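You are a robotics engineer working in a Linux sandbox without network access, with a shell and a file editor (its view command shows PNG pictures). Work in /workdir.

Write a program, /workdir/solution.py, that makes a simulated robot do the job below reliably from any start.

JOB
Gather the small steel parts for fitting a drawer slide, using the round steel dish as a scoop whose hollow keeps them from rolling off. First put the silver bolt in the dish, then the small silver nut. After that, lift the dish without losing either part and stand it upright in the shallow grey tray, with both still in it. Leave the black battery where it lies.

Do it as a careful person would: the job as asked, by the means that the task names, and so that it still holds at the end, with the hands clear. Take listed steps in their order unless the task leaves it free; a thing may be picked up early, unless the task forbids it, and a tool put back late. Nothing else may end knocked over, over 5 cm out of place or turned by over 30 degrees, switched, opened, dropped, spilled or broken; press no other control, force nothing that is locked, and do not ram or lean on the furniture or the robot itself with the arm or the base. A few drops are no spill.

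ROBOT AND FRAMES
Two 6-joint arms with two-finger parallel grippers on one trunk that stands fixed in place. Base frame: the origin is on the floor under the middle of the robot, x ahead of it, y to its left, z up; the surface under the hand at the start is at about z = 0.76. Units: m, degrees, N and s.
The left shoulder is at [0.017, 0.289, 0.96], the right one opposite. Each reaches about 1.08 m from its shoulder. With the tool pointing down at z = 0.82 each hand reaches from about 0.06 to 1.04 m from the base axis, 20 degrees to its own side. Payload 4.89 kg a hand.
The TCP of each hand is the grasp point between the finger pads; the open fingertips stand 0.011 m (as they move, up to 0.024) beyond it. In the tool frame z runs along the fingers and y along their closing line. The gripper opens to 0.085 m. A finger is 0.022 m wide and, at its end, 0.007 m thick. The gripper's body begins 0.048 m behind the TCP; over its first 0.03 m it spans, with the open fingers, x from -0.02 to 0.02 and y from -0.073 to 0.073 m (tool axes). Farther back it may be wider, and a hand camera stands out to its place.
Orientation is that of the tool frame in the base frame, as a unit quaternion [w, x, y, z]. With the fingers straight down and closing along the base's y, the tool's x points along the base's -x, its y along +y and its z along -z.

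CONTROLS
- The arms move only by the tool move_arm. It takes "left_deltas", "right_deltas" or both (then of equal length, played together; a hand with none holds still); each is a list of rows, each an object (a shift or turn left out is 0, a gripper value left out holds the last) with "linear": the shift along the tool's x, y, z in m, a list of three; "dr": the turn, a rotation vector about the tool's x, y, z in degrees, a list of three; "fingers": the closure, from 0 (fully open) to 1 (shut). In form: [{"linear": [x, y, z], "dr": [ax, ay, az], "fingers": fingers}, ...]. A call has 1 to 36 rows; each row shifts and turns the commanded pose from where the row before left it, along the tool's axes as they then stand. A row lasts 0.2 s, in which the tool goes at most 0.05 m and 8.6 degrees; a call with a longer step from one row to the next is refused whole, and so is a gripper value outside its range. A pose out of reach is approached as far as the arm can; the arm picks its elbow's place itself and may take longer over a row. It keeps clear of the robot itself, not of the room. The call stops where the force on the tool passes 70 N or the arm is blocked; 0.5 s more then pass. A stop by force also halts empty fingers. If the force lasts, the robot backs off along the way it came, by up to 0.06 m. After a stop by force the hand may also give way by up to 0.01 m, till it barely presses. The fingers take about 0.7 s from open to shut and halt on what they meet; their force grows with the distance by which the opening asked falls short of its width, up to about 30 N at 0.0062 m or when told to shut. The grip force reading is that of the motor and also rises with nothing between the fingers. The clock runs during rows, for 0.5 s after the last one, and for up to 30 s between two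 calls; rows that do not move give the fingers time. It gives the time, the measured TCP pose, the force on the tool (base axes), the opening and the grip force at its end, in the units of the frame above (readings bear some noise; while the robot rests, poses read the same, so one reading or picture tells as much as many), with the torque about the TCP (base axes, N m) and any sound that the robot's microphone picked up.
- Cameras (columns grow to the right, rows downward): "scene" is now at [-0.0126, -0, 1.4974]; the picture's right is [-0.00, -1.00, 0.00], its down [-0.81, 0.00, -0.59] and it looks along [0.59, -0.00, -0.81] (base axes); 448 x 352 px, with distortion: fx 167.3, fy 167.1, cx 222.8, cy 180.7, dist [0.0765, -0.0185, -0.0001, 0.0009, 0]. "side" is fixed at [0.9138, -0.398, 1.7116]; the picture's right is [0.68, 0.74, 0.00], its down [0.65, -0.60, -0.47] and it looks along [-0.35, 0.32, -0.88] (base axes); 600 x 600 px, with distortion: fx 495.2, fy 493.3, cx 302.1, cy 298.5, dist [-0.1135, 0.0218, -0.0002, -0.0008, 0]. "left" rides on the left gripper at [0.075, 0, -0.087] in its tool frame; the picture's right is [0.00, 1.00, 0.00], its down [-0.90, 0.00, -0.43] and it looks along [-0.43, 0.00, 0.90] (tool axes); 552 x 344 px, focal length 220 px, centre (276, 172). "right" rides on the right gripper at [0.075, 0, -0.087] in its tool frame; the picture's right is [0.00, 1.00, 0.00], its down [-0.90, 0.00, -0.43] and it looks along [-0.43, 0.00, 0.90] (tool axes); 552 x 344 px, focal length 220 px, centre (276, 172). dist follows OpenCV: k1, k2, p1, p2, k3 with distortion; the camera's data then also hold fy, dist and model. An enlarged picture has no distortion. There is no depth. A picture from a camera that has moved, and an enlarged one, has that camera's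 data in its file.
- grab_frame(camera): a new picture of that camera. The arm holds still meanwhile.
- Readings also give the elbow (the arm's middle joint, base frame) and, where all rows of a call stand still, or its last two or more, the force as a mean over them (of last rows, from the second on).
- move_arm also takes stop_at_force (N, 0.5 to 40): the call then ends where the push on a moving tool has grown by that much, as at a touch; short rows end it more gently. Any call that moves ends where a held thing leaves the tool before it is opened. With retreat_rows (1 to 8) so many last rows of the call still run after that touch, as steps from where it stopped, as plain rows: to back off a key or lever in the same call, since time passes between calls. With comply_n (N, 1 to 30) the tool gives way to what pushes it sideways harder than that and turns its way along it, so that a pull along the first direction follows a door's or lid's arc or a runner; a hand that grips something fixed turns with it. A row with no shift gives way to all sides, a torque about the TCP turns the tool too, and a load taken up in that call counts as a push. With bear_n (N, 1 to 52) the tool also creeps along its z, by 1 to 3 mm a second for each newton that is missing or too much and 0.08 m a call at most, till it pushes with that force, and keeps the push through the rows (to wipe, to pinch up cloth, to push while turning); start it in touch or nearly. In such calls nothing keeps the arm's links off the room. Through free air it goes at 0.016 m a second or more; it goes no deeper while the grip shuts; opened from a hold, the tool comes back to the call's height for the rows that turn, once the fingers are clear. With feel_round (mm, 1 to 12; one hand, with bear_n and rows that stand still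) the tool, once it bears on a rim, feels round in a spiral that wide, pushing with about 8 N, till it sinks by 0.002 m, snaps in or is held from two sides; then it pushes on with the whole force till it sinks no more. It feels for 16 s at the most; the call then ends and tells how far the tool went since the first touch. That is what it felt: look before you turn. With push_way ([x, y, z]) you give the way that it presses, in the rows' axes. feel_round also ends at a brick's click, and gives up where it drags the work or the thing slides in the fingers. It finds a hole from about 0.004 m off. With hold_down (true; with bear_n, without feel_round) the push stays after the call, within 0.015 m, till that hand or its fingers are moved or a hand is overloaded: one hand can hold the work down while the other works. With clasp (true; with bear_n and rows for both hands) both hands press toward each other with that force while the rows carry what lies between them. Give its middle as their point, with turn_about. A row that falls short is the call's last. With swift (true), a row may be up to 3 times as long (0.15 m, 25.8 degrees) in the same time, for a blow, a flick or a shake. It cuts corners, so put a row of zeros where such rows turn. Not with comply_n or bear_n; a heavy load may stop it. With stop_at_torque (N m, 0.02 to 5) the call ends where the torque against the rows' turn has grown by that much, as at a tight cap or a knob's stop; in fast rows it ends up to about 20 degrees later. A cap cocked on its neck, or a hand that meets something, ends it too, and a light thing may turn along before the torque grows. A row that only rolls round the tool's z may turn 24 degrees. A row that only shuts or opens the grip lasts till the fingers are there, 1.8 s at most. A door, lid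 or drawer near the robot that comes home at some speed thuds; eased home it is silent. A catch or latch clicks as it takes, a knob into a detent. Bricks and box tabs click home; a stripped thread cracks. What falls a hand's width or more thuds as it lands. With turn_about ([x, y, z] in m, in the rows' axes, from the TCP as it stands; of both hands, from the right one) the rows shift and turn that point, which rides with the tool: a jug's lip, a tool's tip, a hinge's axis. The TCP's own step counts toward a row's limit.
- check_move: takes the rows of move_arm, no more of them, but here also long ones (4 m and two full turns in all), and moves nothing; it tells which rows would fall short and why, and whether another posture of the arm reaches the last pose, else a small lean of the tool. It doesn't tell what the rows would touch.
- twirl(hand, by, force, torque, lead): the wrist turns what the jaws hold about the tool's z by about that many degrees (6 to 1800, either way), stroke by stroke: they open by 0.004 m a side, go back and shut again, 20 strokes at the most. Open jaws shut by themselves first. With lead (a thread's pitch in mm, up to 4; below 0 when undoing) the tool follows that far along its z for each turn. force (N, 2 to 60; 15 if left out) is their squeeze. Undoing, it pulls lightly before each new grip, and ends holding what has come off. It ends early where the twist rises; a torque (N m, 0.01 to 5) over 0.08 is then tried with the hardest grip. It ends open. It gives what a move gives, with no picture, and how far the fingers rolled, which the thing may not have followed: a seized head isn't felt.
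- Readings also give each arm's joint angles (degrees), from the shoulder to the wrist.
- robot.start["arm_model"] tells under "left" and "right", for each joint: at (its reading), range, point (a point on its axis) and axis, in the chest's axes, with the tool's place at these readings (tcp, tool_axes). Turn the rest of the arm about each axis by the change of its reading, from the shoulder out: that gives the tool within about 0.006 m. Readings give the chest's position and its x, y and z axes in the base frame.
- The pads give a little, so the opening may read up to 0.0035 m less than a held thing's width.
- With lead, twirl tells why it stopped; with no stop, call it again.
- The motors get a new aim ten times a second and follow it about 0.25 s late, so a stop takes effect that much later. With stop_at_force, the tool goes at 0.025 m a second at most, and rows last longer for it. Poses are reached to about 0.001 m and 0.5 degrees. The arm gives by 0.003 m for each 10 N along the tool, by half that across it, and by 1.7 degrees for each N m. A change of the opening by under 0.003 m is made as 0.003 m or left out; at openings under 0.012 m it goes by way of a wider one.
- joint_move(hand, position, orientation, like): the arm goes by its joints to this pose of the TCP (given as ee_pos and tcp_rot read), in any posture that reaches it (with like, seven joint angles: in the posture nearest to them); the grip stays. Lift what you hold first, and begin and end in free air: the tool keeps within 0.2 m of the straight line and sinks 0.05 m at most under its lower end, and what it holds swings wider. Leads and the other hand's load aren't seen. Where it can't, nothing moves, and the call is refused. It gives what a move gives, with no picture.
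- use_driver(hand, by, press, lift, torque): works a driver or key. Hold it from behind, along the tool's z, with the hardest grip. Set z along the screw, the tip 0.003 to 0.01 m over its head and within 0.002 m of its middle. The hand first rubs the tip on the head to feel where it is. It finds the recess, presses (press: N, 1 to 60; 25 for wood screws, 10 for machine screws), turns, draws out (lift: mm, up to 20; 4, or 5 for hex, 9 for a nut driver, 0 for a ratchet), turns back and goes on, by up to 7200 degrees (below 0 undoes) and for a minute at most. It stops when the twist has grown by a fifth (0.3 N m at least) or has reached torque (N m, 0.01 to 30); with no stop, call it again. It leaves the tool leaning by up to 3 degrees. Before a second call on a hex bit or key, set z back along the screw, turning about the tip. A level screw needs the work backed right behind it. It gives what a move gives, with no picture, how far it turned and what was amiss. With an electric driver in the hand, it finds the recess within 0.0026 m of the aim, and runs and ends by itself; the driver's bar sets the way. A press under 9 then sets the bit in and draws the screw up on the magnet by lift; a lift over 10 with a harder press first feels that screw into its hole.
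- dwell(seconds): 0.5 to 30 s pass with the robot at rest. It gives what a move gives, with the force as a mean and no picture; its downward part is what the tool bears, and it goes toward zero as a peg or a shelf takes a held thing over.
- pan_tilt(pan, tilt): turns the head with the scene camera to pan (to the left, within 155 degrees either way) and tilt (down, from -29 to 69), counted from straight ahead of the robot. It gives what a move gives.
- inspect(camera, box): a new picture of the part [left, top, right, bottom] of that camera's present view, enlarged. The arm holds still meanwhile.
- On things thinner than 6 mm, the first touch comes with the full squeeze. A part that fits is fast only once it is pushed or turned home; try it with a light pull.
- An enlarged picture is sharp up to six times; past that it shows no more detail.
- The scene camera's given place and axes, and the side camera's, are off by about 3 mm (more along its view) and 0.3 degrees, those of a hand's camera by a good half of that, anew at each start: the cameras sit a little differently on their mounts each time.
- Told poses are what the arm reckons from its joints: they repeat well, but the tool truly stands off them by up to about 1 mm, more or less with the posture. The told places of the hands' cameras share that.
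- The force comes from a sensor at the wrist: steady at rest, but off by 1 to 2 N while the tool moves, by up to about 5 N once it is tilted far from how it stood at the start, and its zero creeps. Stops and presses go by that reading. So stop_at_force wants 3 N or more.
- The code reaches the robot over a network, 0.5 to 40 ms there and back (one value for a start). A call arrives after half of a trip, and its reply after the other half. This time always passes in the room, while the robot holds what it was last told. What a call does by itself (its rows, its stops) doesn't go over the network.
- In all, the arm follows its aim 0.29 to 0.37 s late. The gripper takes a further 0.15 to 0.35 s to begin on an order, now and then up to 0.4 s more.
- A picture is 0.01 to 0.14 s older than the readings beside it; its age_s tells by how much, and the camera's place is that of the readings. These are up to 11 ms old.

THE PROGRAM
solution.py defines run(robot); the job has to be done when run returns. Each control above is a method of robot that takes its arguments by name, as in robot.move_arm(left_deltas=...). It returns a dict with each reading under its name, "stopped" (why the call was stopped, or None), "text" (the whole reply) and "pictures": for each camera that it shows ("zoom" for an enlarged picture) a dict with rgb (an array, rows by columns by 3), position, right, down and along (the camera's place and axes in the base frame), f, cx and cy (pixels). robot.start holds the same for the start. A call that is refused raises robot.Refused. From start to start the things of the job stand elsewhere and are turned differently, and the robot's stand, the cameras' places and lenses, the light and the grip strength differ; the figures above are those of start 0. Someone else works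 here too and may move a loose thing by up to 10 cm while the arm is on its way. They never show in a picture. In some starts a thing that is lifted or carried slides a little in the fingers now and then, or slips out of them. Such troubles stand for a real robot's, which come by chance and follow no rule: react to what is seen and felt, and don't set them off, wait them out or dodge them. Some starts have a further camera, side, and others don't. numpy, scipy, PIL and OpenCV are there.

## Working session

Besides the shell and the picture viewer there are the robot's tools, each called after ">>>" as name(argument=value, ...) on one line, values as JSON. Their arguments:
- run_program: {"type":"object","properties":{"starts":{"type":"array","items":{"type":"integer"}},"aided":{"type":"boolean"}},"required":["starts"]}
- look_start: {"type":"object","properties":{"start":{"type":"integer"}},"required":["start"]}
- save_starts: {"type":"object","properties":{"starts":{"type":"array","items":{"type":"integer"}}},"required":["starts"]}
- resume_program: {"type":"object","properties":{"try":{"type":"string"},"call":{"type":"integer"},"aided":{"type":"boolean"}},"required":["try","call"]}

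Start 0 reads:
t: 0.0
left_ee_pos: [0.6256, 0.0946, 1.0356]
left_tcp_rot: [0.0, 0.0, 1.0, 0.0]
left_force: [0.0, 0.0, 0.0]
left_wrist_torque: [0.0, 0.0, 0.0]
left_width: 0.0852
left_grasp_force: 0.2
left_joint angles: [18.1, 21.3, 0.0, 80.1, 101.5, 90.0, 18.1]
left_elbow: [0.2049, 0.3649, 1.3559]
right_ee_pos: [0.4722, -0.4065, 1.0561]
right_tcp_rot: [0.0, 0.0, 1.0, 0.0]
right_force: [0.0, 0.0, 0.0]
right_wrist_torque: [0.0, 0.0, 0.0]
right_width: 0.0852
right_grasp_force: 0.2
right_joint angles: [-17.1, -12.8, 0.0, 114.1, 101.2, 90.0, -17.1]
right_elbow: [-0.0279, -0.3859, 1.3742]
chest position: [-0.0001, -0.0, 0.9598]
chest axes: [[1.0, 0.0, 0.0], [0.0, 1.0, 0.0], [0.0, 0.0, 1.0]]
head pan, tilt: [-0.1, 53.6]
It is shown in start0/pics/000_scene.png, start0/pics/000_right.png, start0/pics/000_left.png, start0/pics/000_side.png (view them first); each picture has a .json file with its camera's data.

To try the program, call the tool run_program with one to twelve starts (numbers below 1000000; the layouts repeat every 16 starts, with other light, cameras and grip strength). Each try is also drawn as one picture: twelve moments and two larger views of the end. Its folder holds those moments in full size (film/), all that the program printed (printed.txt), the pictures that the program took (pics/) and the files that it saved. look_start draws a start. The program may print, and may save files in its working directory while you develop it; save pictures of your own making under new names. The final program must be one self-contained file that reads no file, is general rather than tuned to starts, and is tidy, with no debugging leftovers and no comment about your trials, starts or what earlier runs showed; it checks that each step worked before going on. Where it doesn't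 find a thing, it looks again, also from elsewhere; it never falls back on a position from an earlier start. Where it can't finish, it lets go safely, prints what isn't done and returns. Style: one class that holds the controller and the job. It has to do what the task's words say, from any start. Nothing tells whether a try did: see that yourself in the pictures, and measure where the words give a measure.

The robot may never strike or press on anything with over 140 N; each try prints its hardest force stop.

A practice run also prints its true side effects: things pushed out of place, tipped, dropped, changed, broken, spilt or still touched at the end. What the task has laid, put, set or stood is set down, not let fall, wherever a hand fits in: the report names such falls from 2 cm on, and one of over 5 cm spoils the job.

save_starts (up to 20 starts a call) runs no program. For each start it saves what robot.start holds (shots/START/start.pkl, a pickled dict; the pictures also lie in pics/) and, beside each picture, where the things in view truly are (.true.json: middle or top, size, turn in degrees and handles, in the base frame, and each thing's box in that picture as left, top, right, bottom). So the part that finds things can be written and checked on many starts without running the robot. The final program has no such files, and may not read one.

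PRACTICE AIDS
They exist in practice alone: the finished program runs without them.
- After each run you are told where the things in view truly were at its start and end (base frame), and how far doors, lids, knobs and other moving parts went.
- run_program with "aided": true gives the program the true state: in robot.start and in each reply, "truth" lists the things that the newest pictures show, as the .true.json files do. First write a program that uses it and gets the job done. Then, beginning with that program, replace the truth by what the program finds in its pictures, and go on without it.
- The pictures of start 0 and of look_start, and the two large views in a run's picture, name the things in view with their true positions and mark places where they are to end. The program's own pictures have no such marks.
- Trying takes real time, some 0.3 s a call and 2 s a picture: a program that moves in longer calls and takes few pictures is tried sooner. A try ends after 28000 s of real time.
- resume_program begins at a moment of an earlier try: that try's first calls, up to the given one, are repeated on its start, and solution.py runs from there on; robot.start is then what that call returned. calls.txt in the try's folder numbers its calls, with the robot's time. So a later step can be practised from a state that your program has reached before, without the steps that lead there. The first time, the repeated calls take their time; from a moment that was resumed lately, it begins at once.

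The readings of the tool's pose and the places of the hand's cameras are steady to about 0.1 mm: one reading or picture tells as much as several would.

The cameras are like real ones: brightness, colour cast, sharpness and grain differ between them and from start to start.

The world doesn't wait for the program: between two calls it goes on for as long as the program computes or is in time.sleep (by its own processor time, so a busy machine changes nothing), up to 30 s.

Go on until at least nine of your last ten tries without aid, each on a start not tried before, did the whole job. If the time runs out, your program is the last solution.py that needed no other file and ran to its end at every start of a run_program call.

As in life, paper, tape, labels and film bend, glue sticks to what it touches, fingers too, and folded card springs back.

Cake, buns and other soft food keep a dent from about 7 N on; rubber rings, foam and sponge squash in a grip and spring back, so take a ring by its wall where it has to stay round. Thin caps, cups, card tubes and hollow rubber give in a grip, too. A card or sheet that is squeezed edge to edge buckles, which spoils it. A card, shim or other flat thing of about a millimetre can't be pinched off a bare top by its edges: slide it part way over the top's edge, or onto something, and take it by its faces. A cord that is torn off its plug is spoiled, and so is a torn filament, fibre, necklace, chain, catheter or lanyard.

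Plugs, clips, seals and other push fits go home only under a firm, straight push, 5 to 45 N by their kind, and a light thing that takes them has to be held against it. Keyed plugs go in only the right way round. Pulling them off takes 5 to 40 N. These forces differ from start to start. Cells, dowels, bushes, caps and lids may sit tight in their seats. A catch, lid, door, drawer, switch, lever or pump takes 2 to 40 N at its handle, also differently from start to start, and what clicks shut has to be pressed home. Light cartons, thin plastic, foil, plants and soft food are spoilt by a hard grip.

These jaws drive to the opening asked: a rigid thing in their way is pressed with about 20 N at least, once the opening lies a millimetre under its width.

```bash
cd /workdir; ls -laR . | head -50; cat start0/pics/*.json; python3 -c "import sys, numpy, scipy, cv2, PIL; print(sys.version, numpy.__version__, scipy.__version__, cv2.__version__, PIL.__version__)"; nproc; free -g
```

```text
.:
total 16
drwxr-xr-x  4 agent agent 4096 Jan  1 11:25 .
drwxr-xr-x 22 root  root  4096 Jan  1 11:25 ..
drwxr-xr-x  2 agent agent 4096 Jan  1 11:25 pics
drwxr-xr-x  3 agent agent 4096 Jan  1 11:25 start0

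./pics:
total 8
drwxr-xr-x 2 agent agent 4096 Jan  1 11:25 .
drwxr-xr-x 4 agent agent 4096 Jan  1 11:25 ..

./start0:
total 12
drwxr-xr-x 3 agent agent 4096 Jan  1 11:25 .
drwxr-xr-x 4 agent agent 4096 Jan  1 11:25 ..
drwxr-xr-x 2 agent agent 4096 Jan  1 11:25 pics

./start0/pics:
total 1244
drwxr-xr-x 2 agent agent   4096 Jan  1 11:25 .
drwxr-xr-x 3 agent agent   4096 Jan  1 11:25 ..
-rw-r--r-- 1 agent agent    194 Jan  1  1970 000_left.json
-rw-r--r-- 1 agent agent 265674 Jan  1  1970 000_left.png
-rw-r--r-- 1 agent agent    193 Jan  1  1970 000_right.json
-rw-r--r-- 1 agent agent 261882 Jan  1  1970 000_right.png
-rw-r--r-- 1 agent agent    273 Jan  1  1970 000_scene.json
-rw-r--r-- 1 agent agent 214321 Jan  1  1970 000_scene.png
-rw-r--r-- 1 agent agent    275 Jan  1  1970 000_side.json
-rw-r--r-- 1 agent agent 500474 Jan  1  1970 000_side.png
{"position": [0.5517, 0.0937, 1.1232], "right": [-0.0004, 1.0, -0.0003], "down": [0.9032, 0.0005, 0.4292], "along": [0.4292, -0.0, -0.9032], "f": 220.3, "cx": 276.0, "cy": 172.0, "age_s": 0.031}{"position": [0.3964, -0.4054, 1.1431], "right": [-0.0003, 1.0, 0.0], "down": [0.9033, 0.0003, 0.4291], "along": [0.4291, 0.0001, -0.9033], "f": 220.3, "cx": 276.0, "cy": 172.0, "age_s": 0.029}{"position": [-0.0126, -0.0, 1.4974], "right": [-0.001, -1.0, 0.0], "down": [-0.8053, 0.0008, -0.5929], "along": [0.5929, -0.0006, -0.8053], "f": 167.3, "cx": 222.8, "cy": 180.7, "fy": 167.1, "dist": [0.0765, -0.0185, -0.0001, 0.0009, 0], "model": "radial", "age_s": 0.048}{"position": [0.9138, -0.398, 1.7116], "right": [0.6769, 0.7361, 0.0], "down": [0.6482, -0.596, -0.474], "along": [-0.3489, 0.3209, -0.8805], "f": 495.2, "cx": 302.1, "cy": 298.5, "fy": 493.3, "dist": [-0.1135, 0.0218, -0.0002, -0.0008, 0], "model": "radial", "age_s": 0.025}3.13.15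 (main, Aug  5 2026, 12:25:43) [GCC 15.3.0] 2.3.5 1.16.1 4.12.0 12.3.0
2
               total        used        free      shared  buff/cache   available
Mem:               3           0           3           0           0           3
Swap:              0           0           0
```

View /workdir/start0/pics/000_scene.png

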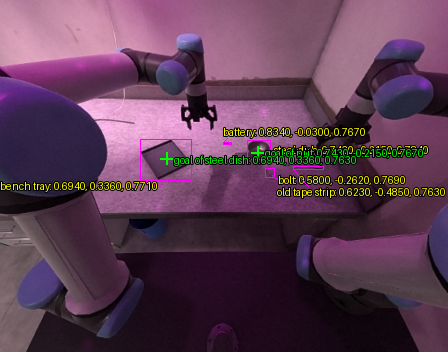

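View /workdir/start0/pics/000_right.png

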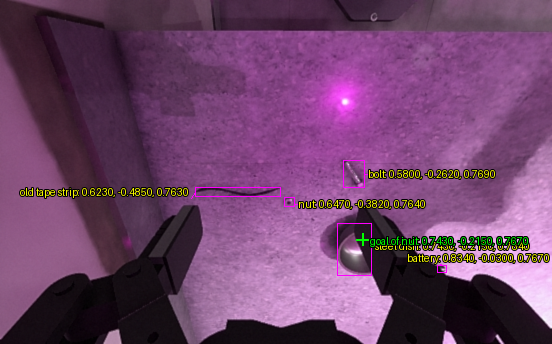

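View /workdir/start0/pics/000_left.png

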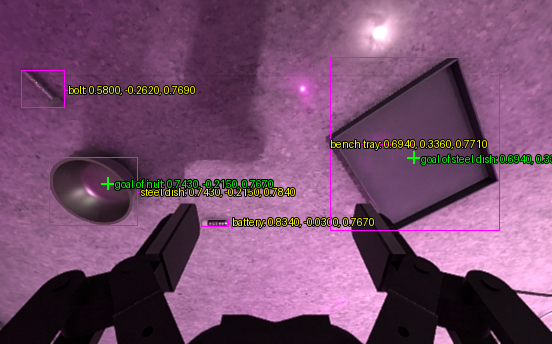

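View /workdir/start0/pics/000_side.png

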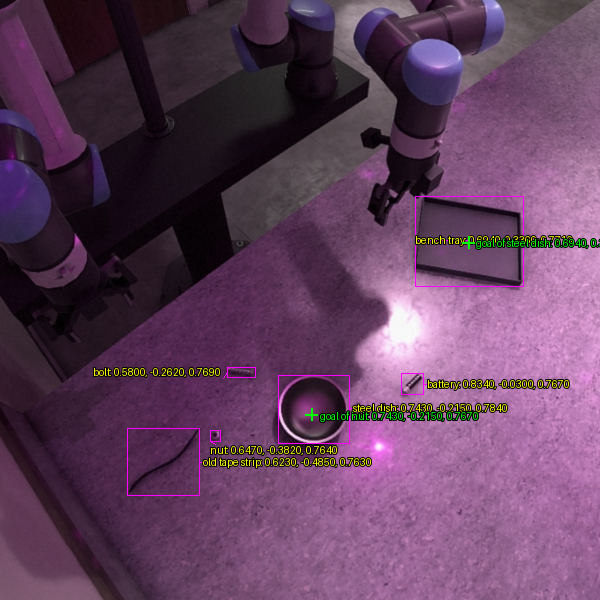

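>>> save_starts(starts=[0,1,2,3,4,5,6,7,8,9,10,11,12,13,14,15])

```text
shots/0: start.pkl, pics/000_scene.true.json, pics/000_right.true.json, pics/000_left.true.json, pics/000_side.true.json
shots/1: start.pkl, pics/000_scene.true.json, pics/000_right.true.json, pics/000_left.true.json, pics/000_side.true.json
shots/2: start.pkl, pics/000_scene.true.json, pics/000_right.true.json, pics/000_left.true.json, pics/000_side.true.json
shots/3: start.pkl, pics/000_scene.true.json, pics/000_right.true.json, pics/000_left.true.json, pics/000_side.true.json
shots/4: start.pkl, pics/000_scene.true.json, pics/000_right.true.json, pics/000_left.true.json, pics/000_side.true.json
shots/5: start.pkl, pics/000_scene.true.json, pics/000_right.true.json, pics/000_left.true.json, pics/000_side.true.json
shots/6: start.pkl, pics/000_scene.true.json, pics/000_right.true.json, pics/000_left.true.json, pics/000_side.true.json
shots/7: start.pkl, pics/000_scene.true.json, pics/000_right.true.json, pics/000_left.true.json, pics/000_side.true.json
shots/8: start.pkl, pics/000_scene.true.json, pics/000_right.true.json, pics/000_left.true.json, pics/000_side.true.json
shots/9: start.pkl, pics/000_scene.true.json, pics/000_right.true.json, pics/000_left.true.json, pics/000_side.true.json
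shots/10: start.pkl, pics/000_scene.true.json, pics/000_right.true.json, pics/000_left.true.json, pics/000_side.true.json
shots/11: start.pkl, pics/000_scene.true.json, pics/000_right.true.json, pics/000_left.true.json, pics/000_side.true.json
shots/12: start.pkl, pics/000_scene.true.json, pics/000_right.true.json, pics/000_left.true.json, pics/000_side.true.json
shots/13: start.pkl, pics/000_scene.true.json, pics/000_right.true.json, pics/000_left.true.json, pics/000_side.true.json
shots/14: start.pkl, pics/000_scene.true.json, pics/000_right.true.json, pics/000_left.true.json, pics/000_side.true.json
shots/15: start.pkl, pics/000_scene.true.json, pics/000_right.true.json, pics/000_left.true.json, pics/000_side.true.json
```

```bash
cd /workdir; ls shots/0 shots/0/pics; cat shots/0/pics/000_side.true.json; python3 -c "
import pickle
d=pickle.load(open('shots/0/start.pkl','rb'))
for k,v in d.items():
    if k=='pictures':
        for c,p in v.items(): print(c,{a:(b if a!='rgb' else b.shape) for a,b in p.items()})
    else: print(k,':',v)
"
```

```text
shots/0:
pics
start.pkl

shots/0/pics:
000_left.json
000_left.png
000_left.true.json
000_right.json
000_right.png
000_right.true.json
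000_scene.json
000_scene.png
000_scene.true.json
000_side.json
000_side.png
000_side.true.json
{"time_s": 0.0, "things": [{"name": "bolt", "centre": [0.58, -0.262, 0.769], "size": [0.058, 0.02, 0.017], "yaw": -144.0, "tilt": 0, "foot_top_z": [0.76, 0.777], "box": [227, 367, 255, 377]}, {"name": "steel dish", "centre": [0.743, -0.215, 0.784], "size": [0.132, 0.129, 0.049], "yaw": -171.0, "tilt": 0, "foot_top_z": [0.76, 0.809], "box": [278, 375, 349, 443]}, {"name": "nut", "centre": [0.647, -0.382, 0.764], "size": [0.019, 0.016, 0.008], "yaw": 150.0, "tilt": 0, "foot_top_z": [0.76, 0.768], "box": [210, 430, 220, 441]}, {"name": "bench tray", "top": [0.694, 0.336, 0.763], "size": [0.188, 0.228], "yaw": -54.0}, {"name": "old tape strip", "centre": [0.623, -0.485, 0.763], "corners": [[0.625, -0.57, 0.763], [0.615, -0.4, 0.763], [0.615, -0.4, 0.763], [0.625, -0.57, 0.763]], "top_z": 0.763, "box": [127, 428, 199, 495]}, {"name": "battery", "centre": [0.834, -0.03, 0.767], "size": [0.05, 0.014, 0.014], "yaw": -90.0, "tilt": 0, "foot_top_z": [0.76, 0.774], "box": [401, 373, 423, 394]}, {"name": "bench tray", "centre": [0.694, 0.336, 0.771], "size": [0.2, 0.24, 0.022], "yaw": -54.0, "tilt": 0, "foot_top_z": [0.76, 0.782], "box": [415, 196, 523, 286]}]}stopped : None
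text : t: 0.0
left_ee_pos: [0.6256, 0.0946, 1.0356]
left_tcp_rot: [0.0, 0.0, 1.0, 0.0]
left_force: [0.0, 0.0, 0.0]
left_wrist_torque: [0.0, 0.0, 0.0]
left_width: 0.0852
left_grasp_force: 0.2
left_joint angles: [18.1, 21.3, 0.0, 80.1, 101.5, 90.0, 18.1]
left_elbow: [0.2049, 0.3649, 1.3559]
right_ee_pos: [0.4722, -0.4065, 1.0561]
right_tcp_rot: [0.0, 0.0, 1.0, 0.0]
right_force: [0.0, 0.0, 0.0]
right_wrist_torque: [0.0, 0.0, 0.0]
right_width: 0.0852
right_grasp_force: 0.2
right_joint angles: [-17.1, -12.8, 0.0, 114.1, 101.2, 90.0, -17.1]
right_elbow: [-0.0279, -0.3859, 1.3742]
chest position: [-0.0001, -0.0, 0.9598]
chest axes: [[1.0, 0.0, 0.0], [0.0, 1.0, 0.0], [0.0, 0.0, 1.0]]
head pan, tilt: [-0.1, 53.6]
t : 0.0
left_ee_pos : [0.6256, 0.0946, 1.0356]
left_tcp_rot : [0.0, 0.0, 1.0, 0.0]
left_force : [0.0, 0.0, 0.0]
left_wrist_torque : [0.0, 0.0, 0.0]
left_width : 0.0852
left_grasp_force : 0.2
left_joint angles : [18.1, 21.3, 0.0, 80.1, 101.5, 90.0, 18.1]
left_elbow : [0.2049, 0.3649, 1.3559]
right_ee_pos : [0.4722, -0.4065, 1.0561]
right_tcp_rot : [0.0, 0.0, 1.0, 0.0]
right_force : [0.0, 0.0, 0.0]
right_wrist_torque : [0.0, 0.0, 0.0]
right_width : 0.0852
right_grasp_force : 0.2
right_joint angles : [-17.1, -12.8, 0.0, 114.1, 101.2, 90.0, -17.1]
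right_elbow : [-0.0279, -0.3859, 1.3742]
chest position : [-0.0001, -0.0, 0.9598]
chest axes : [[1.0, 0.0, 0.0], [0.0, 1.0, 0.0], [0.0, 0.0, 1.0]]
head pan, tilt : [-0.1, 53.6]
scene {'position': array([-0.0126, -0.    ,  1.4974]), 'right': array([-0.001, -1.   ,  0.   ]), 'down': array([-8.053e-01,  8.000e-04, -5.929e-01]), 'along': array([ 5.929e-01, -6.000e-04, -8.053e-01]), 'f': 167.3, 'cx': 222.8, 'cy': 180.7, 'fy': 167.1, 'dist': array([ 0.0765, -0.0185, -0.0001,  0.0009,  0.    ]), 'model': 'radial', 'age_s': 0.048, 'rgb': (352, 448, 3)}
right {'position': array([ 0.3964, -0.4054,  1.1431]), 'right': array([-3.e-04,  1.e+00,  0.e+00]), 'down': array([9.033e-01, 3.000e-04, 4.291e-01]), 'along': array([ 4.291e-01,  1.000e-04, -9.033e-01]), 'f': 220.3, 'cx': 276.0, 'cy': 172.0, 'age_s': 0.029, 'rgb': (344, 552, 3)}
left {'position': array([0.5517, 0.0937, 1.1232]), 'right': array([-4.e-04,  1.e+00, -3.e-04]), 'down': array([9.032e-01, 5.000e-04, 4.292e-01]), 'along': array([ 0.4292, -0.    , -0.9032]), 'f': 220.3, 'cx': 276.0, 'cy': 172.0, 'age_s': 0.031, 'rgb': (344, 552, 3)}
side {'position': array([ 0.9138, -0.398 ,  1.7116]), 'right': array([0.6769, 0.7361, 0.    ]), 'down': array([ 0.6482, -0.596 , -0.474 ]), 'along': array([-0.3489,  0.3209, -0.8805]), 'f': 495.2, 'cx': 302.1, 'cy': 298.5, 'fy': 493.3, 'dist': array([-0.1135,  0.0218, -0.0002, -0.0008,  0.    ]), 'model': 'radial', 'age_s': 0.025, 'rgb': (600, 600, 3)}
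arm_model : {'left': {'at': [18.06, 21.34, 0.0, 80.15, 101.47, 90.01, 18.07], 'range': [[-170.0, 170.0], [-95.0, 112.0], [0.0, 0.0], [2.0, 164.0], [-66.0, 273.0], [-170.0, 170.0], [-175.0, 175.0]], 'point': [[0.06, 0.42, 0.0], [0.0172, 0.2888, 0.0], [0.0172, 0.2888, 0.0], [0.2049, 0.3654, 0.3959], [0.5701, 0.2463, 0.3178], [0.5307, 0.1255, 0.3178], [0.6258, 0.0946, 0.2177]], 'axis': [[0.0, 0.0, -1.0], [0.31, 0.9507, 0.0], [0.0, 0.0, 0.0], [0.31, 0.9507, 0.0], [-0.31, -0.9507, 0.0], [0.9507, -0.31, -0.0004], [0.0004, -0.0002, 1.0]], 'slides': [False, False, False, False, False, False, False], 'tcp': [0.6257, 0.0946, 0.0757], 'tool_axes': [[-1.0, -0.0001, 0.0004], [-0.0001, 1.0, 0.0002], [-0.0004, 0.0002, -1.0]]}, 'right': {'at': [-17.1, -12.84, 0.0, 114.06, 101.19, 90.0, -17.09], 'range': [[-170.0, 170.0], [-95.0, 112.0], [0.0, 0.0], [2.0, 164.0], [-66.0, 273.0], [-170.0, 170.0], [-175.0, 175.0]], 'point': [[0.06, -0.42, 0.0], [0.1006, -0.2881, 0.0], [0.1006, -0.2881, 0.0], [-0.0282, -0.3855, 0.4144], [0.3393, -0.4986, 0.3381], [0.3766, -0.3772, 0.3381], [0.4722, -0.4066, 0.2381]], 'axis': [[0.0, 0.0, 1.0], [0.294, 0.9558, 0.0], [0.0, 0.0, 0.0], [0.294, 0.9558, 0.0], [-0.294, -0.9558, 0.0], [-0.9558, 0.294, 0.0004], [-0.0004, 0.0002, -1.0]], 'slides': [False, False, False, False, False, False, False], 'tcp': [0.4721, -0.4065, 0.096], 'tool_axes': [[-1.0, 0.0001, 0.0004], [0.0001, 1.0, 0.0002], [-0.0004, 0.0002, -1.0]]}}
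```

```bash
cd /workdir; python3 -c "
import json,glob,pickle
for s in range(16):
    T={}
    for f in glob.glob(f'shots/{s}/pics/*.true.json'):
        j=json.load(open(f))
        if isinstance(j,dict): j=j.get('things',j)
        for t in j:
            T.setdefault(t['name'],t)
    d=pickle.load(open(f'shots/{s}/start.pkl','rb'))
    print(s,list(d['pictures']),d['left_ee_pos'],d['right_ee_pos'],d.get('chest position'))
    for n,t in T.items(): print('   ',{k:v for k,v in t.items() if k!='box'})
"
```

```text
0 ['scene', 'right', 'left', 'side'] [0.6256, 0.0946, 1.0356] [0.4722, -0.4065, 1.0561] [-0.0001, -0.0, 0.9598]
    {'name': 'bolt', 'centre': [0.58, -0.262, 0.769], 'size': [0.058, 0.02, 0.017], 'yaw': -144.0, 'tilt': 0, 'foot_top_z': [0.76, 0.777]}
    {'name': 'steel dish', 'centre': [0.743, -0.215, 0.784], 'size': [0.132, 0.129, 0.049], 'yaw': -171.0, 'tilt': 0, 'foot_top_z': [0.76, 0.809]}
    {'name': 'nut', 'centre': [0.647, -0.382, 0.764], 'size': [0.019, 0.016, 0.008], 'yaw': 150.0, 'tilt': 0, 'foot_top_z': [0.76, 0.768]}
    {'name': 'bench tray', 'top': [0.694, 0.336, 0.763], 'size': [0.188, 0.228], 'yaw': -54.0}
    {'name': 'old tape strip', 'centre': [0.623, -0.485, 0.763], 'corners': [[0.625, -0.57, 0.763], [0.615, -0.4, 0.763], [0.615, -0.4, 0.763], [0.625, -0.57, 0.763]], 'top_z': 0.763}
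    {'name': 'battery', 'centre': [0.834, -0.03, 0.767], 'size': [0.05, 0.014, 0.014], 'yaw': -90.0, 'tilt': 0, 'foot_top_z': [0.76, 0.774]}
1 ['scene', 'right', 'left', 'side'] [0.5537, 0.086, 1.1157] [0.6252, -0.4592, 1.0759] [-0.0001, -0.0002, 0.96]
    {'name': 'bolt', 'centre': [0.55, -0.427, 0.769], 'size': [0.058, 0.02, 0.017], 'yaw': -12.0, 'tilt': 0, 'foot_top_z': [0.76, 0.777]}
    {'name': 'steel dish', 'centre': [0.452, -0.134, 0.784], 'size': [0.132, 0.129, 0.049], 'yaw': -84.0, 'tilt': 0, 'foot_top_z': [0.76, 0.809]}
    {'name': 'nut', 'centre': [0.79, -0.149, 0.764], 'size': [0.019, 0.016, 0.008], 'yaw': 11.0, 'tilt': 0, 'foot_top_z': [0.76, 0.768]}
    {'name': 'bench tray', 'top': [0.596, 0.168, 0.763], 'size': [0.188, 0.228], 'yaw': -71.0}
    {'name': 'old tape strip', 'centre': [0.673, -0.535, 0.763], 'corners': [[0.675, -0.62, 0.763], [0.665, -0.45, 0.763], [0.665, -0.45, 0.763], [0.675, -0.62, 0.763]], 'top_z': 0.763}
    {'name': 'battery', 'centre': [0.78, -0.199, 0.767], 'size': [0.05, 0.014, 0.014], 'yaw': -90.0, 'tilt': 0, 'foot_top_z': [0.76, 0.774]}
2 ['scene', 'right', 'left', 'side'] [0.6418, 0.2128, 1.0442] [0.5756, -0.1901, 1.0723] [-0.0, 0.0, 0.9599]
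    {'name': 'bolt', 'centre': [0.39, -0.129, 0.769], 'size': [0.058, 0.02, 0.017], 'yaw': 73.0, 'tilt': 0, 'foot_top_z': [0.76, 0.777]}
    {'name': 'steel dish', 'centre': [0.533, 0.005, 0.784], 'size': [0.132, 0.129, 0.049], 'yaw': -32.0, 'tilt': 0, 'foot_top_z': [0.76, 0.809]}
    {'name': 'nut', 'centre': [0.544, -0.295, 0.764], 'size': [0.019, 0.016, 0.008], 'yaw': 85.0, 'tilt': 0, 'foot_top_z': [0.76, 0.768]}
    {'name': 'bench tray', 'top': [0.668, 0.411, 0.763], 'size': [0.188, 0.228], 'yaw': 170.0}
    {'name': 'battery', 'centre': [0.66, -0.03, 0.767], 'size': [0.05, 0.014, 0.014], 'yaw': -90.0, 'tilt': 0, 'foot_top_z': [0.76, 0.774]}
    {'name': 'old tape strip', 'centre': [0.623, -0.485, 0.763], 'corners': [[0.625, -0.57, 0.763], [0.615, -0.4, 0.763], [0.615, -0.4, 0.763], [0.625, -0.57, 0.763]], 'top_z': 0.763}
3 ['scene', 'right', 'left', 'side'] [0.5812, 0.1756, 1.105] [0.5209, -0.2064, 1.0629] [0.0002, -0.0, 0.9601]
    {'name': 'bolt', 'centre': [0.338, -0.138, 0.769], 'size': [0.058, 0.02, 0.017], 'yaw': 117.0, 'tilt': 0, 'foot_top_z': [0.76, 0.777]}
    {'name': 'steel dish', 'centre': [0.485, -0.01, 0.784], 'size': [0.132, 0.129, 0.049], 'yaw': 38.0, 'tilt': 0, 'foot_top_z': [0.76, 0.809]}
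    {'name': 'nut', 'centre': [0.625, -0.172, 0.764], 'size': [0.019, 0.016, 0.008], 'yaw': -48.0, 'tilt': 0, 'foot_top_z': [0.76, 0.768]}
    {'name': 'bench tray', 'top': [0.411, 0.254, 0.763], 'size': [0.188, 0.228], 'yaw': 132.0}
    {'name': 'battery', 'centre': [0.605, -0.03, 0.767], 'size': [0.05, 0.014, 0.014], 'yaw': -90.0, 'tilt': 0, 'foot_top_z': [0.76, 0.774]}
    {'name': 'old tape strip', 'centre': [0.573, -0.485, 0.763], 'corners': [[0.575, -0.57, 0.763], [0.565, -0.4, 0.763], [0.565, -0.4, 0.763], [0.575, -0.57, 0.763]], 'top_z': 0.763}
4 ['scene', 'right', 'left', 'side'] [0.6725, 0.3154, 1.0304] [0.6051, -0.2202, 1.0916] [-0.0, -0.0, 0.9601]
    {'name': 'bolt', 'centre': [0.361, 0.117, 0.769], 'size': [0.058, 0.02, 0.017], 'yaw': -51.0, 'tilt': 0, 'foot_top_z': [0.76, 0.777]}
    {'name': 'steel dish', 'centre': [0.422, -0.09, 0.784], 'size': [0.132, 0.129, 0.049], 'yaw': 79.0, 'tilt': 0, 'foot_top_z': [0.76, 0.809]}
    {'name': 'nut', 'centre': [0.77, -0.144, 0.764], 'size': [0.019, 0.016, 0.008], 'yaw': -82.0, 'tilt': 0, 'foot_top_z': [0.76, 0.768]}
    {'name': 'bench tray', 'top': [0.455, 0.339, 0.763], 'size': [0.188, 0.228], 'yaw': 147.0}
    {'name': 'battery', 'centre': [0.68, 0.069, 0.767], 'size': [0.05, 0.014, 0.014], 'yaw': -90.0, 'tilt': 0, 'foot_top_z': [0.76, 0.774]}
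5 ['scene', 'right', 'left', 'side'] [0.5579, 0.0453, 1.0502] [0.438, -0.3493, 1.1292] [0.0001, -0.0, 0.96]
    {'name': 'bolt', 'centre': [0.359, -0.24, 0.769], 'size': [0.058, 0.02, 0.017], 'yaw': -117.0, 'tilt': 0, 'foot_top_z': [0.76, 0.777]}
    {'name': 'steel dish', 'centre': [0.55, -0.12, 0.784], 'size': [0.132, 0.129, 0.049], 'yaw': -70.0, 'tilt': 0, 'foot_top_z': [0.76, 0.809]}
    {'name': 'nut', 'centre': [0.8, -0.345, 0.764], 'size': [0.019, 0.016, 0.008], 'yaw': 58.0, 'tilt': 0, 'foot_top_z': [0.76, 0.768]}
    {'name': 'bench tray', 'top': [0.43, 0.182, 0.763], 'size': [0.188, 0.228], 'yaw': -67.0}
    {'name': 'battery', 'centre': [0.68, -0.091, 0.767], 'size': [0.05, 0.014, 0.014], 'yaw': -90.0, 'tilt': 0, 'foot_top_z': [0.76, 0.774]}
    {'name': 'old tape strip', 'centre': [0.573, -0.435, 0.763], 'corners': [[0.575, -0.52, 0.763], [0.565, -0.35, 0.763], [0.565, -0.35, 0.763], [0.575, -0.52, 0.763]], 'top_z': 0.763}
6 ['scene', 'right', 'left', 'side'] [0.5262, 0.2971, 1.0719] [0.5319, -0.1779, 1.0647] [0.0001, 0.0001, 0.9601]
    {'name': 'bolt', 'centre': [0.581, -0.152, 0.769], 'size': [0.058, 0.02, 0.017], 'yaw': 107.0, 'tilt': 0, 'foot_top_z': [0.76, 0.777]}
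    {'name': 'steel dish', 'centre': [0.383, -0.012, 0.784], 'size': [0.132, 0.129, 0.049], 'yaw': 153.0, 'tilt': 0, 'foot_top_z': [0.76, 0.809]}
    {'name': 'nut', 'centre': [0.781, -0.186, 0.764], 'size': [0.019, 0.016, 0.008], 'yaw': -11.0, 'tilt': 0, 'foot_top_z': [0.76, 0.768]}
    {'name': 'bench tray', 'top': [0.488, 0.415, 0.763], 'size': [0.188, 0.228], 'yaw': 177.0}
    {'name': 'old tape strip', 'centre': [0.573, -0.435, 0.763], 'corners': [[0.575, -0.52, 0.763], [0.565, -0.35, 0.763], [0.565, -0.35, 0.763], [0.575, -0.52, 0.763]], 'top_z': 0.763}
    {'name': 'battery', 'centre': [0.769, 0.02, 0.767], 'size': [0.05, 0.014, 0.014], 'yaw': -90.0, 'tilt': 0, 'foot_top_z': [0.76, 0.774]}
7 ['scene', 'right', 'left', 'side'] [0.5963, 0.4688, 1.0436] [0.4708, -0.0576, 1.122] [-0.0002, -0.0001, 0.96]
    {'name': 'bolt', 'centre': [0.417, 0.034, 0.769], 'size': [0.058, 0.02, 0.017], 'yaw': -22.0, 'tilt': 0, 'foot_top_z': [0.76, 0.777]}
    {'name': 'steel dish', 'centre': [0.534, 0.2, 0.784], 'size': [0.132, 0.129, 0.049], 'yaw': 109.0, 'tilt': 0, 'foot_top_z': [0.76, 0.809]}
    {'name': 'nut', 'centre': [0.447, -0.109, 0.764], 'size': [0.019, 0.016, 0.008], 'yaw': -31.0, 'tilt': 0, 'foot_top_z': [0.76, 0.768]}
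    {'name': 'bench tray', 'top': [0.854, 0.444, 0.763], 'size': [0.188, 0.228], 'yaw': 166.0}
    {'name': 'battery', 'centre': [0.73, 0.16, 0.767], 'size': [0.05, 0.014, 0.014], 'yaw': -90.0, 'tilt': 0, 'foot_top_z': [0.76, 0.774]}
8 ['scene', 'right', 'left', 'side'] [0.5601, 0.015, 1.0468] [0.6102, -0.5085, 1.0263] [0.0001, 0.0, 0.9602]
    {'name': 'bolt', 'centre': [0.533, -0.197, 0.769], 'size': [0.058, 0.02, 0.017], 'yaw': 19.0, 'tilt': 0, 'foot_top_z': [0.76, 0.777]}
    {'name': 'steel dish', 'centre': [0.739, -0.289, 0.784], 'size': [0.132, 0.129, 0.049], 'yaw': -157.0, 'tilt': 0, 'foot_top_z': [0.76, 0.809]}
    {'name': 'nut', 'centre': [0.394, -0.307, 0.764], 'size': [0.019, 0.016, 0.008], 'yaw': -76.0, 'tilt': 0, 'foot_top_z': [0.76, 0.768]}
    {'name': 'bench tray', 'top': [0.59, 0.055, 0.763], 'size': [0.188, 0.228], 'yaw': 53.0}
    {'name': 'old tape strip', 'centre': [0.623, -0.485, 0.763], 'corners': [[0.625, -0.57, 0.763], [0.615, -0.4, 0.763], [0.615, -0.4, 0.763], [0.625, -0.57, 0.763]], 'top_z': 0.763}
    {'name': 'battery', 'centre': [0.73, -0.146, 0.767], 'size': [0.05, 0.014, 0.014], 'yaw': -90.0, 'tilt': 0, 'foot_top_z': [0.76, 0.774]}
9 ['scene', 'right', 'left', 'side'] [0.6089, 0.2758, 1.0541] [0.6514, -0.3061, 1.072] [0.0001, 0.0001, 0.96]
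    {'name': 'bolt', 'centre': [0.491, -0.381, 0.769], 'size': [0.058, 0.02, 0.017], 'yaw': -57.0, 'tilt': 0, 'foot_top_z': [0.76, 0.777]}
    {'name': 'steel dish', 'centre': [0.61, 0.033, 0.784], 'size': [0.132, 0.129, 0.049], 'yaw': -136.0, 'tilt': 0, 'foot_top_z': [0.76, 0.809]}
    {'name': 'nut', 'centre': [0.891, -0.113, 0.764], 'size': [0.019, 0.016, 0.008], 'yaw': 155.0, 'tilt': 0, 'foot_top_z': [0.76, 0.768]}
    {'name': 'bench tray', 'top': [0.803, 0.344, 0.763], 'size': [0.188, 0.228], 'yaw': 94.0}
    {'name': 'old tape strip', 'centre': [0.673, -0.535, 0.763], 'corners': [[0.675, -0.62, 0.763], [0.665, -0.45, 0.763], [0.665, -0.45, 0.763], [0.675, -0.62, 0.763]], 'top_z': 0.763}
    {'name': 'battery', 'centre': [0.78, -0.022, 0.767], 'size': [0.05, 0.014, 0.014], 'yaw': -90.0, 'tilt': 0, 'foot_top_z': [0.76, 0.774]}
10 ['scene', 'right', 'left', 'side'] [0.5513, 0.1011, 1.09] [0.5541, -0.296, 1.0702] [-0.0001, 0.0001, 0.9599]
    {'name': 'bolt', 'centre': [0.454, -0.379, 0.769], 'size': [0.058, 0.02, 0.017], 'yaw': 98.0, 'tilt': 0, 'foot_top_z': [0.76, 0.777]}
    {'name': 'steel dish', 'centre': [0.517, -0.041, 0.784], 'size': [0.132, 0.129, 0.049], 'yaw': 76.0, 'tilt': 0, 'foot_top_z': [0.76, 0.809]}
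    {'name': 'nut', 'centre': [0.469, -0.297, 0.764], 'size': [0.019, 0.016, 0.008], 'yaw': -72.0, 'tilt': 0, 'foot_top_z': [0.76, 0.768]}
    {'name': 'bench tray', 'top': [0.745, 0.334, 0.763], 'size': [0.188, 0.228], 'yaw': -165.0}
    {'name': 'battery', 'centre': [0.659, -0.03, 0.767], 'size': [0.05, 0.014, 0.014], 'yaw': -90.0, 'tilt': 0, 'foot_top_z': [0.76, 0.774]}
    {'name': 'old tape strip', 'centre': [0.673, -0.485, 0.763], 'corners': [[0.675, -0.57, 0.763], [0.665, -0.4, 0.763], [0.665, -0.4, 0.763], [0.675, -0.57, 0.763]], 'top_z': 0.763}
11 ['scene', 'right', 'left', 'side'] [0.551, 0.1036, 1.0457] [0.4854, -0.3628, 1.0443] [0.0001, 0.0001, 0.9599]
    {'name': 'bolt', 'centre': [0.53, -0.285, 0.769], 'size': [0.058, 0.02, 0.017], 'yaw': -54.0, 'tilt': 0, 'foot_top_z': [0.76, 0.777]}
    {'name': 'steel dish', 'centre': [0.599, -0.132, 0.784], 'size': [0.132, 0.129, 0.049], 'yaw': 98.0, 'tilt': 0, 'foot_top_z': [0.76, 0.809]}
    {'name': 'nut', 'centre': [0.596, -0.414, 0.764], 'size': [0.019, 0.016, 0.008], 'yaw': 170.0, 'tilt': 0, 'foot_top_z': [0.76, 0.768]}
    {'name': 'bench tray', 'top': [0.799, 0.244, 0.763], 'size': [0.188, 0.228], 'yaw': -28.0}
    {'name': 'old tape strip', 'centre': [0.573, -0.535, 0.763], 'corners': [[0.575, -0.62, 0.763], [0.565, -0.45, 0.763], [0.565, -0.45, 0.763], [0.575, -0.62, 0.763]], 'top_z': 0.763}
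    {'name': 'battery', 'centre': [0.806, -0.08, 0.767], 'size': [0.05, 0.014, 0.014], 'yaw': -90.0, 'tilt': 0, 'foot_top_z': [0.76, 0.774]}
12 ['scene', 'right', 'left', 'side'] [0.5448, 0.135, 1.0715] [0.5772, -0.4337, 1.0702] [0.0, 0.0001, 0.96]
    {'name': 'bolt', 'centre': [0.438, -0.216, 0.769], 'size': [0.058, 0.02, 0.017], 'yaw': 178.0, 'tilt': 0, 'foot_top_z': [0.76, 0.777]}
    {'name': 'steel dish', 'centre': [0.617, -0.079, 0.784], 'size': [0.132, 0.129, 0.049], 'yaw': -173.0, 'tilt': 0, 'foot_top_z': [0.76, 0.809]}
    {'name': 'nut', 'centre': [0.802, -0.39, 0.764], 'size': [0.019, 0.016, 0.008], 'yaw': 10.0, 'tilt': 0, 'foot_top_z': [0.76, 0.768]}
    {'name': 'bench tray', 'top': [0.768, 0.218, 0.763], 'size': [0.188, 0.228], 'yaw': 118.0}
    {'name': 'old tape strip', 'centre': [0.673, -0.535, 0.763], 'corners': [[0.675, -0.62, 0.763], [0.665, -0.45, 0.763], [0.665, -0.45, 0.763], [0.675, -0.62, 0.763]], 'top_z': 0.763}
13 ['scene', 'right', 'left', 'side'] [0.3807, -0.0764, 1.1032] [0.336, -0.4497, 1.0854] [0.0001, -0.0, 0.96]
    {'name': 'bolt', 'centre': [0.631, -0.49, 0.769], 'size': [0.058, 0.02, 0.017], 'yaw': -175.0, 'tilt': 0, 'foot_top_z': [0.76, 0.777]}
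    {'name': 'steel dish', 'centre': [0.462, -0.406, 0.784], 'size': [0.132, 0.129, 0.049], 'yaw': -41.0, 'tilt': 0, 'foot_top_z': [0.76, 0.809]}
    {'name': 'nut', 'centre': [0.633, -0.359, 0.764], 'size': [0.019, 0.016, 0.008], 'yaw': 142.0, 'tilt': 0, 'foot_top_z': [0.76, 0.768]}
    {'name': 'bench tray', 'top': [0.629, 0.082, 0.763], 'size': [0.188, 0.228], 'yaw': 41.0}
    {'name': 'old tape strip', 'centre': [0.573, -0.485, 0.763], 'corners': [[0.575, -0.57, 0.763], [0.565, -0.4, 0.763], [0.565, -0.4, 0.763], [0.575, -0.57, 0.763]], 'top_z': 0.763}
14 ['scene', 'right', 'left', 'side'] [0.5603, 0.3196, 1.0467] [0.6001, -0.2804, 1.0603] [-0.0001, 0.0001, 0.9601]
    {'name': 'bolt', 'centre': [0.485, -0.013, 0.769], 'size': [0.058, 0.02, 0.017], 'yaw': -151.0, 'tilt': 0, 'foot_top_z': [0.76, 0.777]}
    {'name': 'steel dish', 'centre': [0.724, -0.05, 0.784], 'size': [0.132, 0.129, 0.049], 'yaw': 91.0, 'tilt': 0, 'foot_top_z': [0.76, 0.809]}
    {'name': 'nut', 'centre': [0.499, -0.13, 0.764], 'size': [0.019, 0.016, 0.008], 'yaw': 7.0, 'tilt': 0, 'foot_top_z': [0.76, 0.768]}
    {'name': 'bench tray', 'top': [0.787, 0.413, 0.763], 'size': [0.188, 0.228], 'yaw': 47.0}
    {'name': 'old tape strip', 'centre': [0.623, -0.535, 0.763], 'corners': [[0.625, -0.62, 0.763], [0.615, -0.45, 0.763], [0.615, -0.45, 0.763], [0.625, -0.62, 0.763]], 'top_z': 0.763}
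    {'name': 'battery', 'centre': [0.73, 0.096, 0.767], 'size': [0.05, 0.014, 0.014], 'yaw': -90.0, 'tilt': 0, 'foot_top_z': [0.76, 0.774]}
15 ['scene', 'right', 'left', 'side'] [0.631, 0.3286, 1.0786] [0.5289, -0.1856, 1.0324] [-0.0, 0.0001, 0.9601]
    {'name': 'bolt', 'centre': [0.486, 0.064, 0.769], 'size': [0.058, 0.02, 0.017], 'yaw': 7.0, 'tilt': 0, 'foot_top_z': [0.76, 0.777]}
    {'name': 'steel dish', 'centre': [0.619, 0.157, 0.784], 'size': [0.132, 0.129, 0.049], 'yaw': 173.0, 'tilt': 0, 'foot_top_z': [0.76, 0.809]}
    {'name': 'nut', 'centre': [0.578, -0.185, 0.764], 'size': [0.019, 0.016, 0.008], 'yaw': 141.0, 'tilt': 0, 'foot_top_z': [0.76, 0.768]}
    {'name': 'bench tray', 'top': [0.876, 0.25, 0.763], 'size': [0.188, 0.228], 'yaw': 107.0}
    {'name': 'battery', 'centre': [0.748, -0.03, 0.767], 'size': [0.05, 0.014, 0.014], 'yaw': -90.0, 'tilt': 0, 'foot_top_z': [0.76, 0.774]}
    {'name': 'old tape strip', 'centre': [0.673, -0.485, 0.763], 'corners': [[0.675, -0.57, 0.763], [0.665, -0.4, 0.763], [0.665, -0.4, 0.763], [0.675, -0.57, 0.763]], 'top_z': 0.763}
```

```bash
cd /workdir; mkdir -p dev v; cat > dev/mont.py <<'E'
import pickle,sys,numpy as np,cv2
from PIL import Image
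def mont(starts,cam,cols,scale,out):
    ims=[]
    for s in starts:
        d=pickle.load(open(f'shots/{s}/start.pkl','rb'))
        if cam not in d['pictures']: continue
        im=np.ascontiguousarray(d['pictures'][cam]['rgb']).copy()
        im=cv2.resize(im,None,fx=scale,fy=scale,interpolation=cv2.INTER_AREA if scale<1 else cv2.INTER_CUBIC)
        cv2.putText(im,str(s),(5,20),0,0.7,(255,255,0),2)
        ims.append(im)
    while len(ims)%cols: ims.append(ims[0]*0)
    Image.fromarray(np.vstack([np.hstack(ims[i:i+cols]) for i in range(0,len(ims),cols)])).save(out)
if __name__=='__main__':
    mont(range(16),'scene',4,1,'v/scene.png')
    mont(range(16),'side',4,0.75,'v/side.png')
    mont(range(16),'right',4,0.9,'v/right.png')
    mont(range(16),'left',4,0.9,'v/left.png')
E
python3 dev/mont.py
```

```text
(no output)
```

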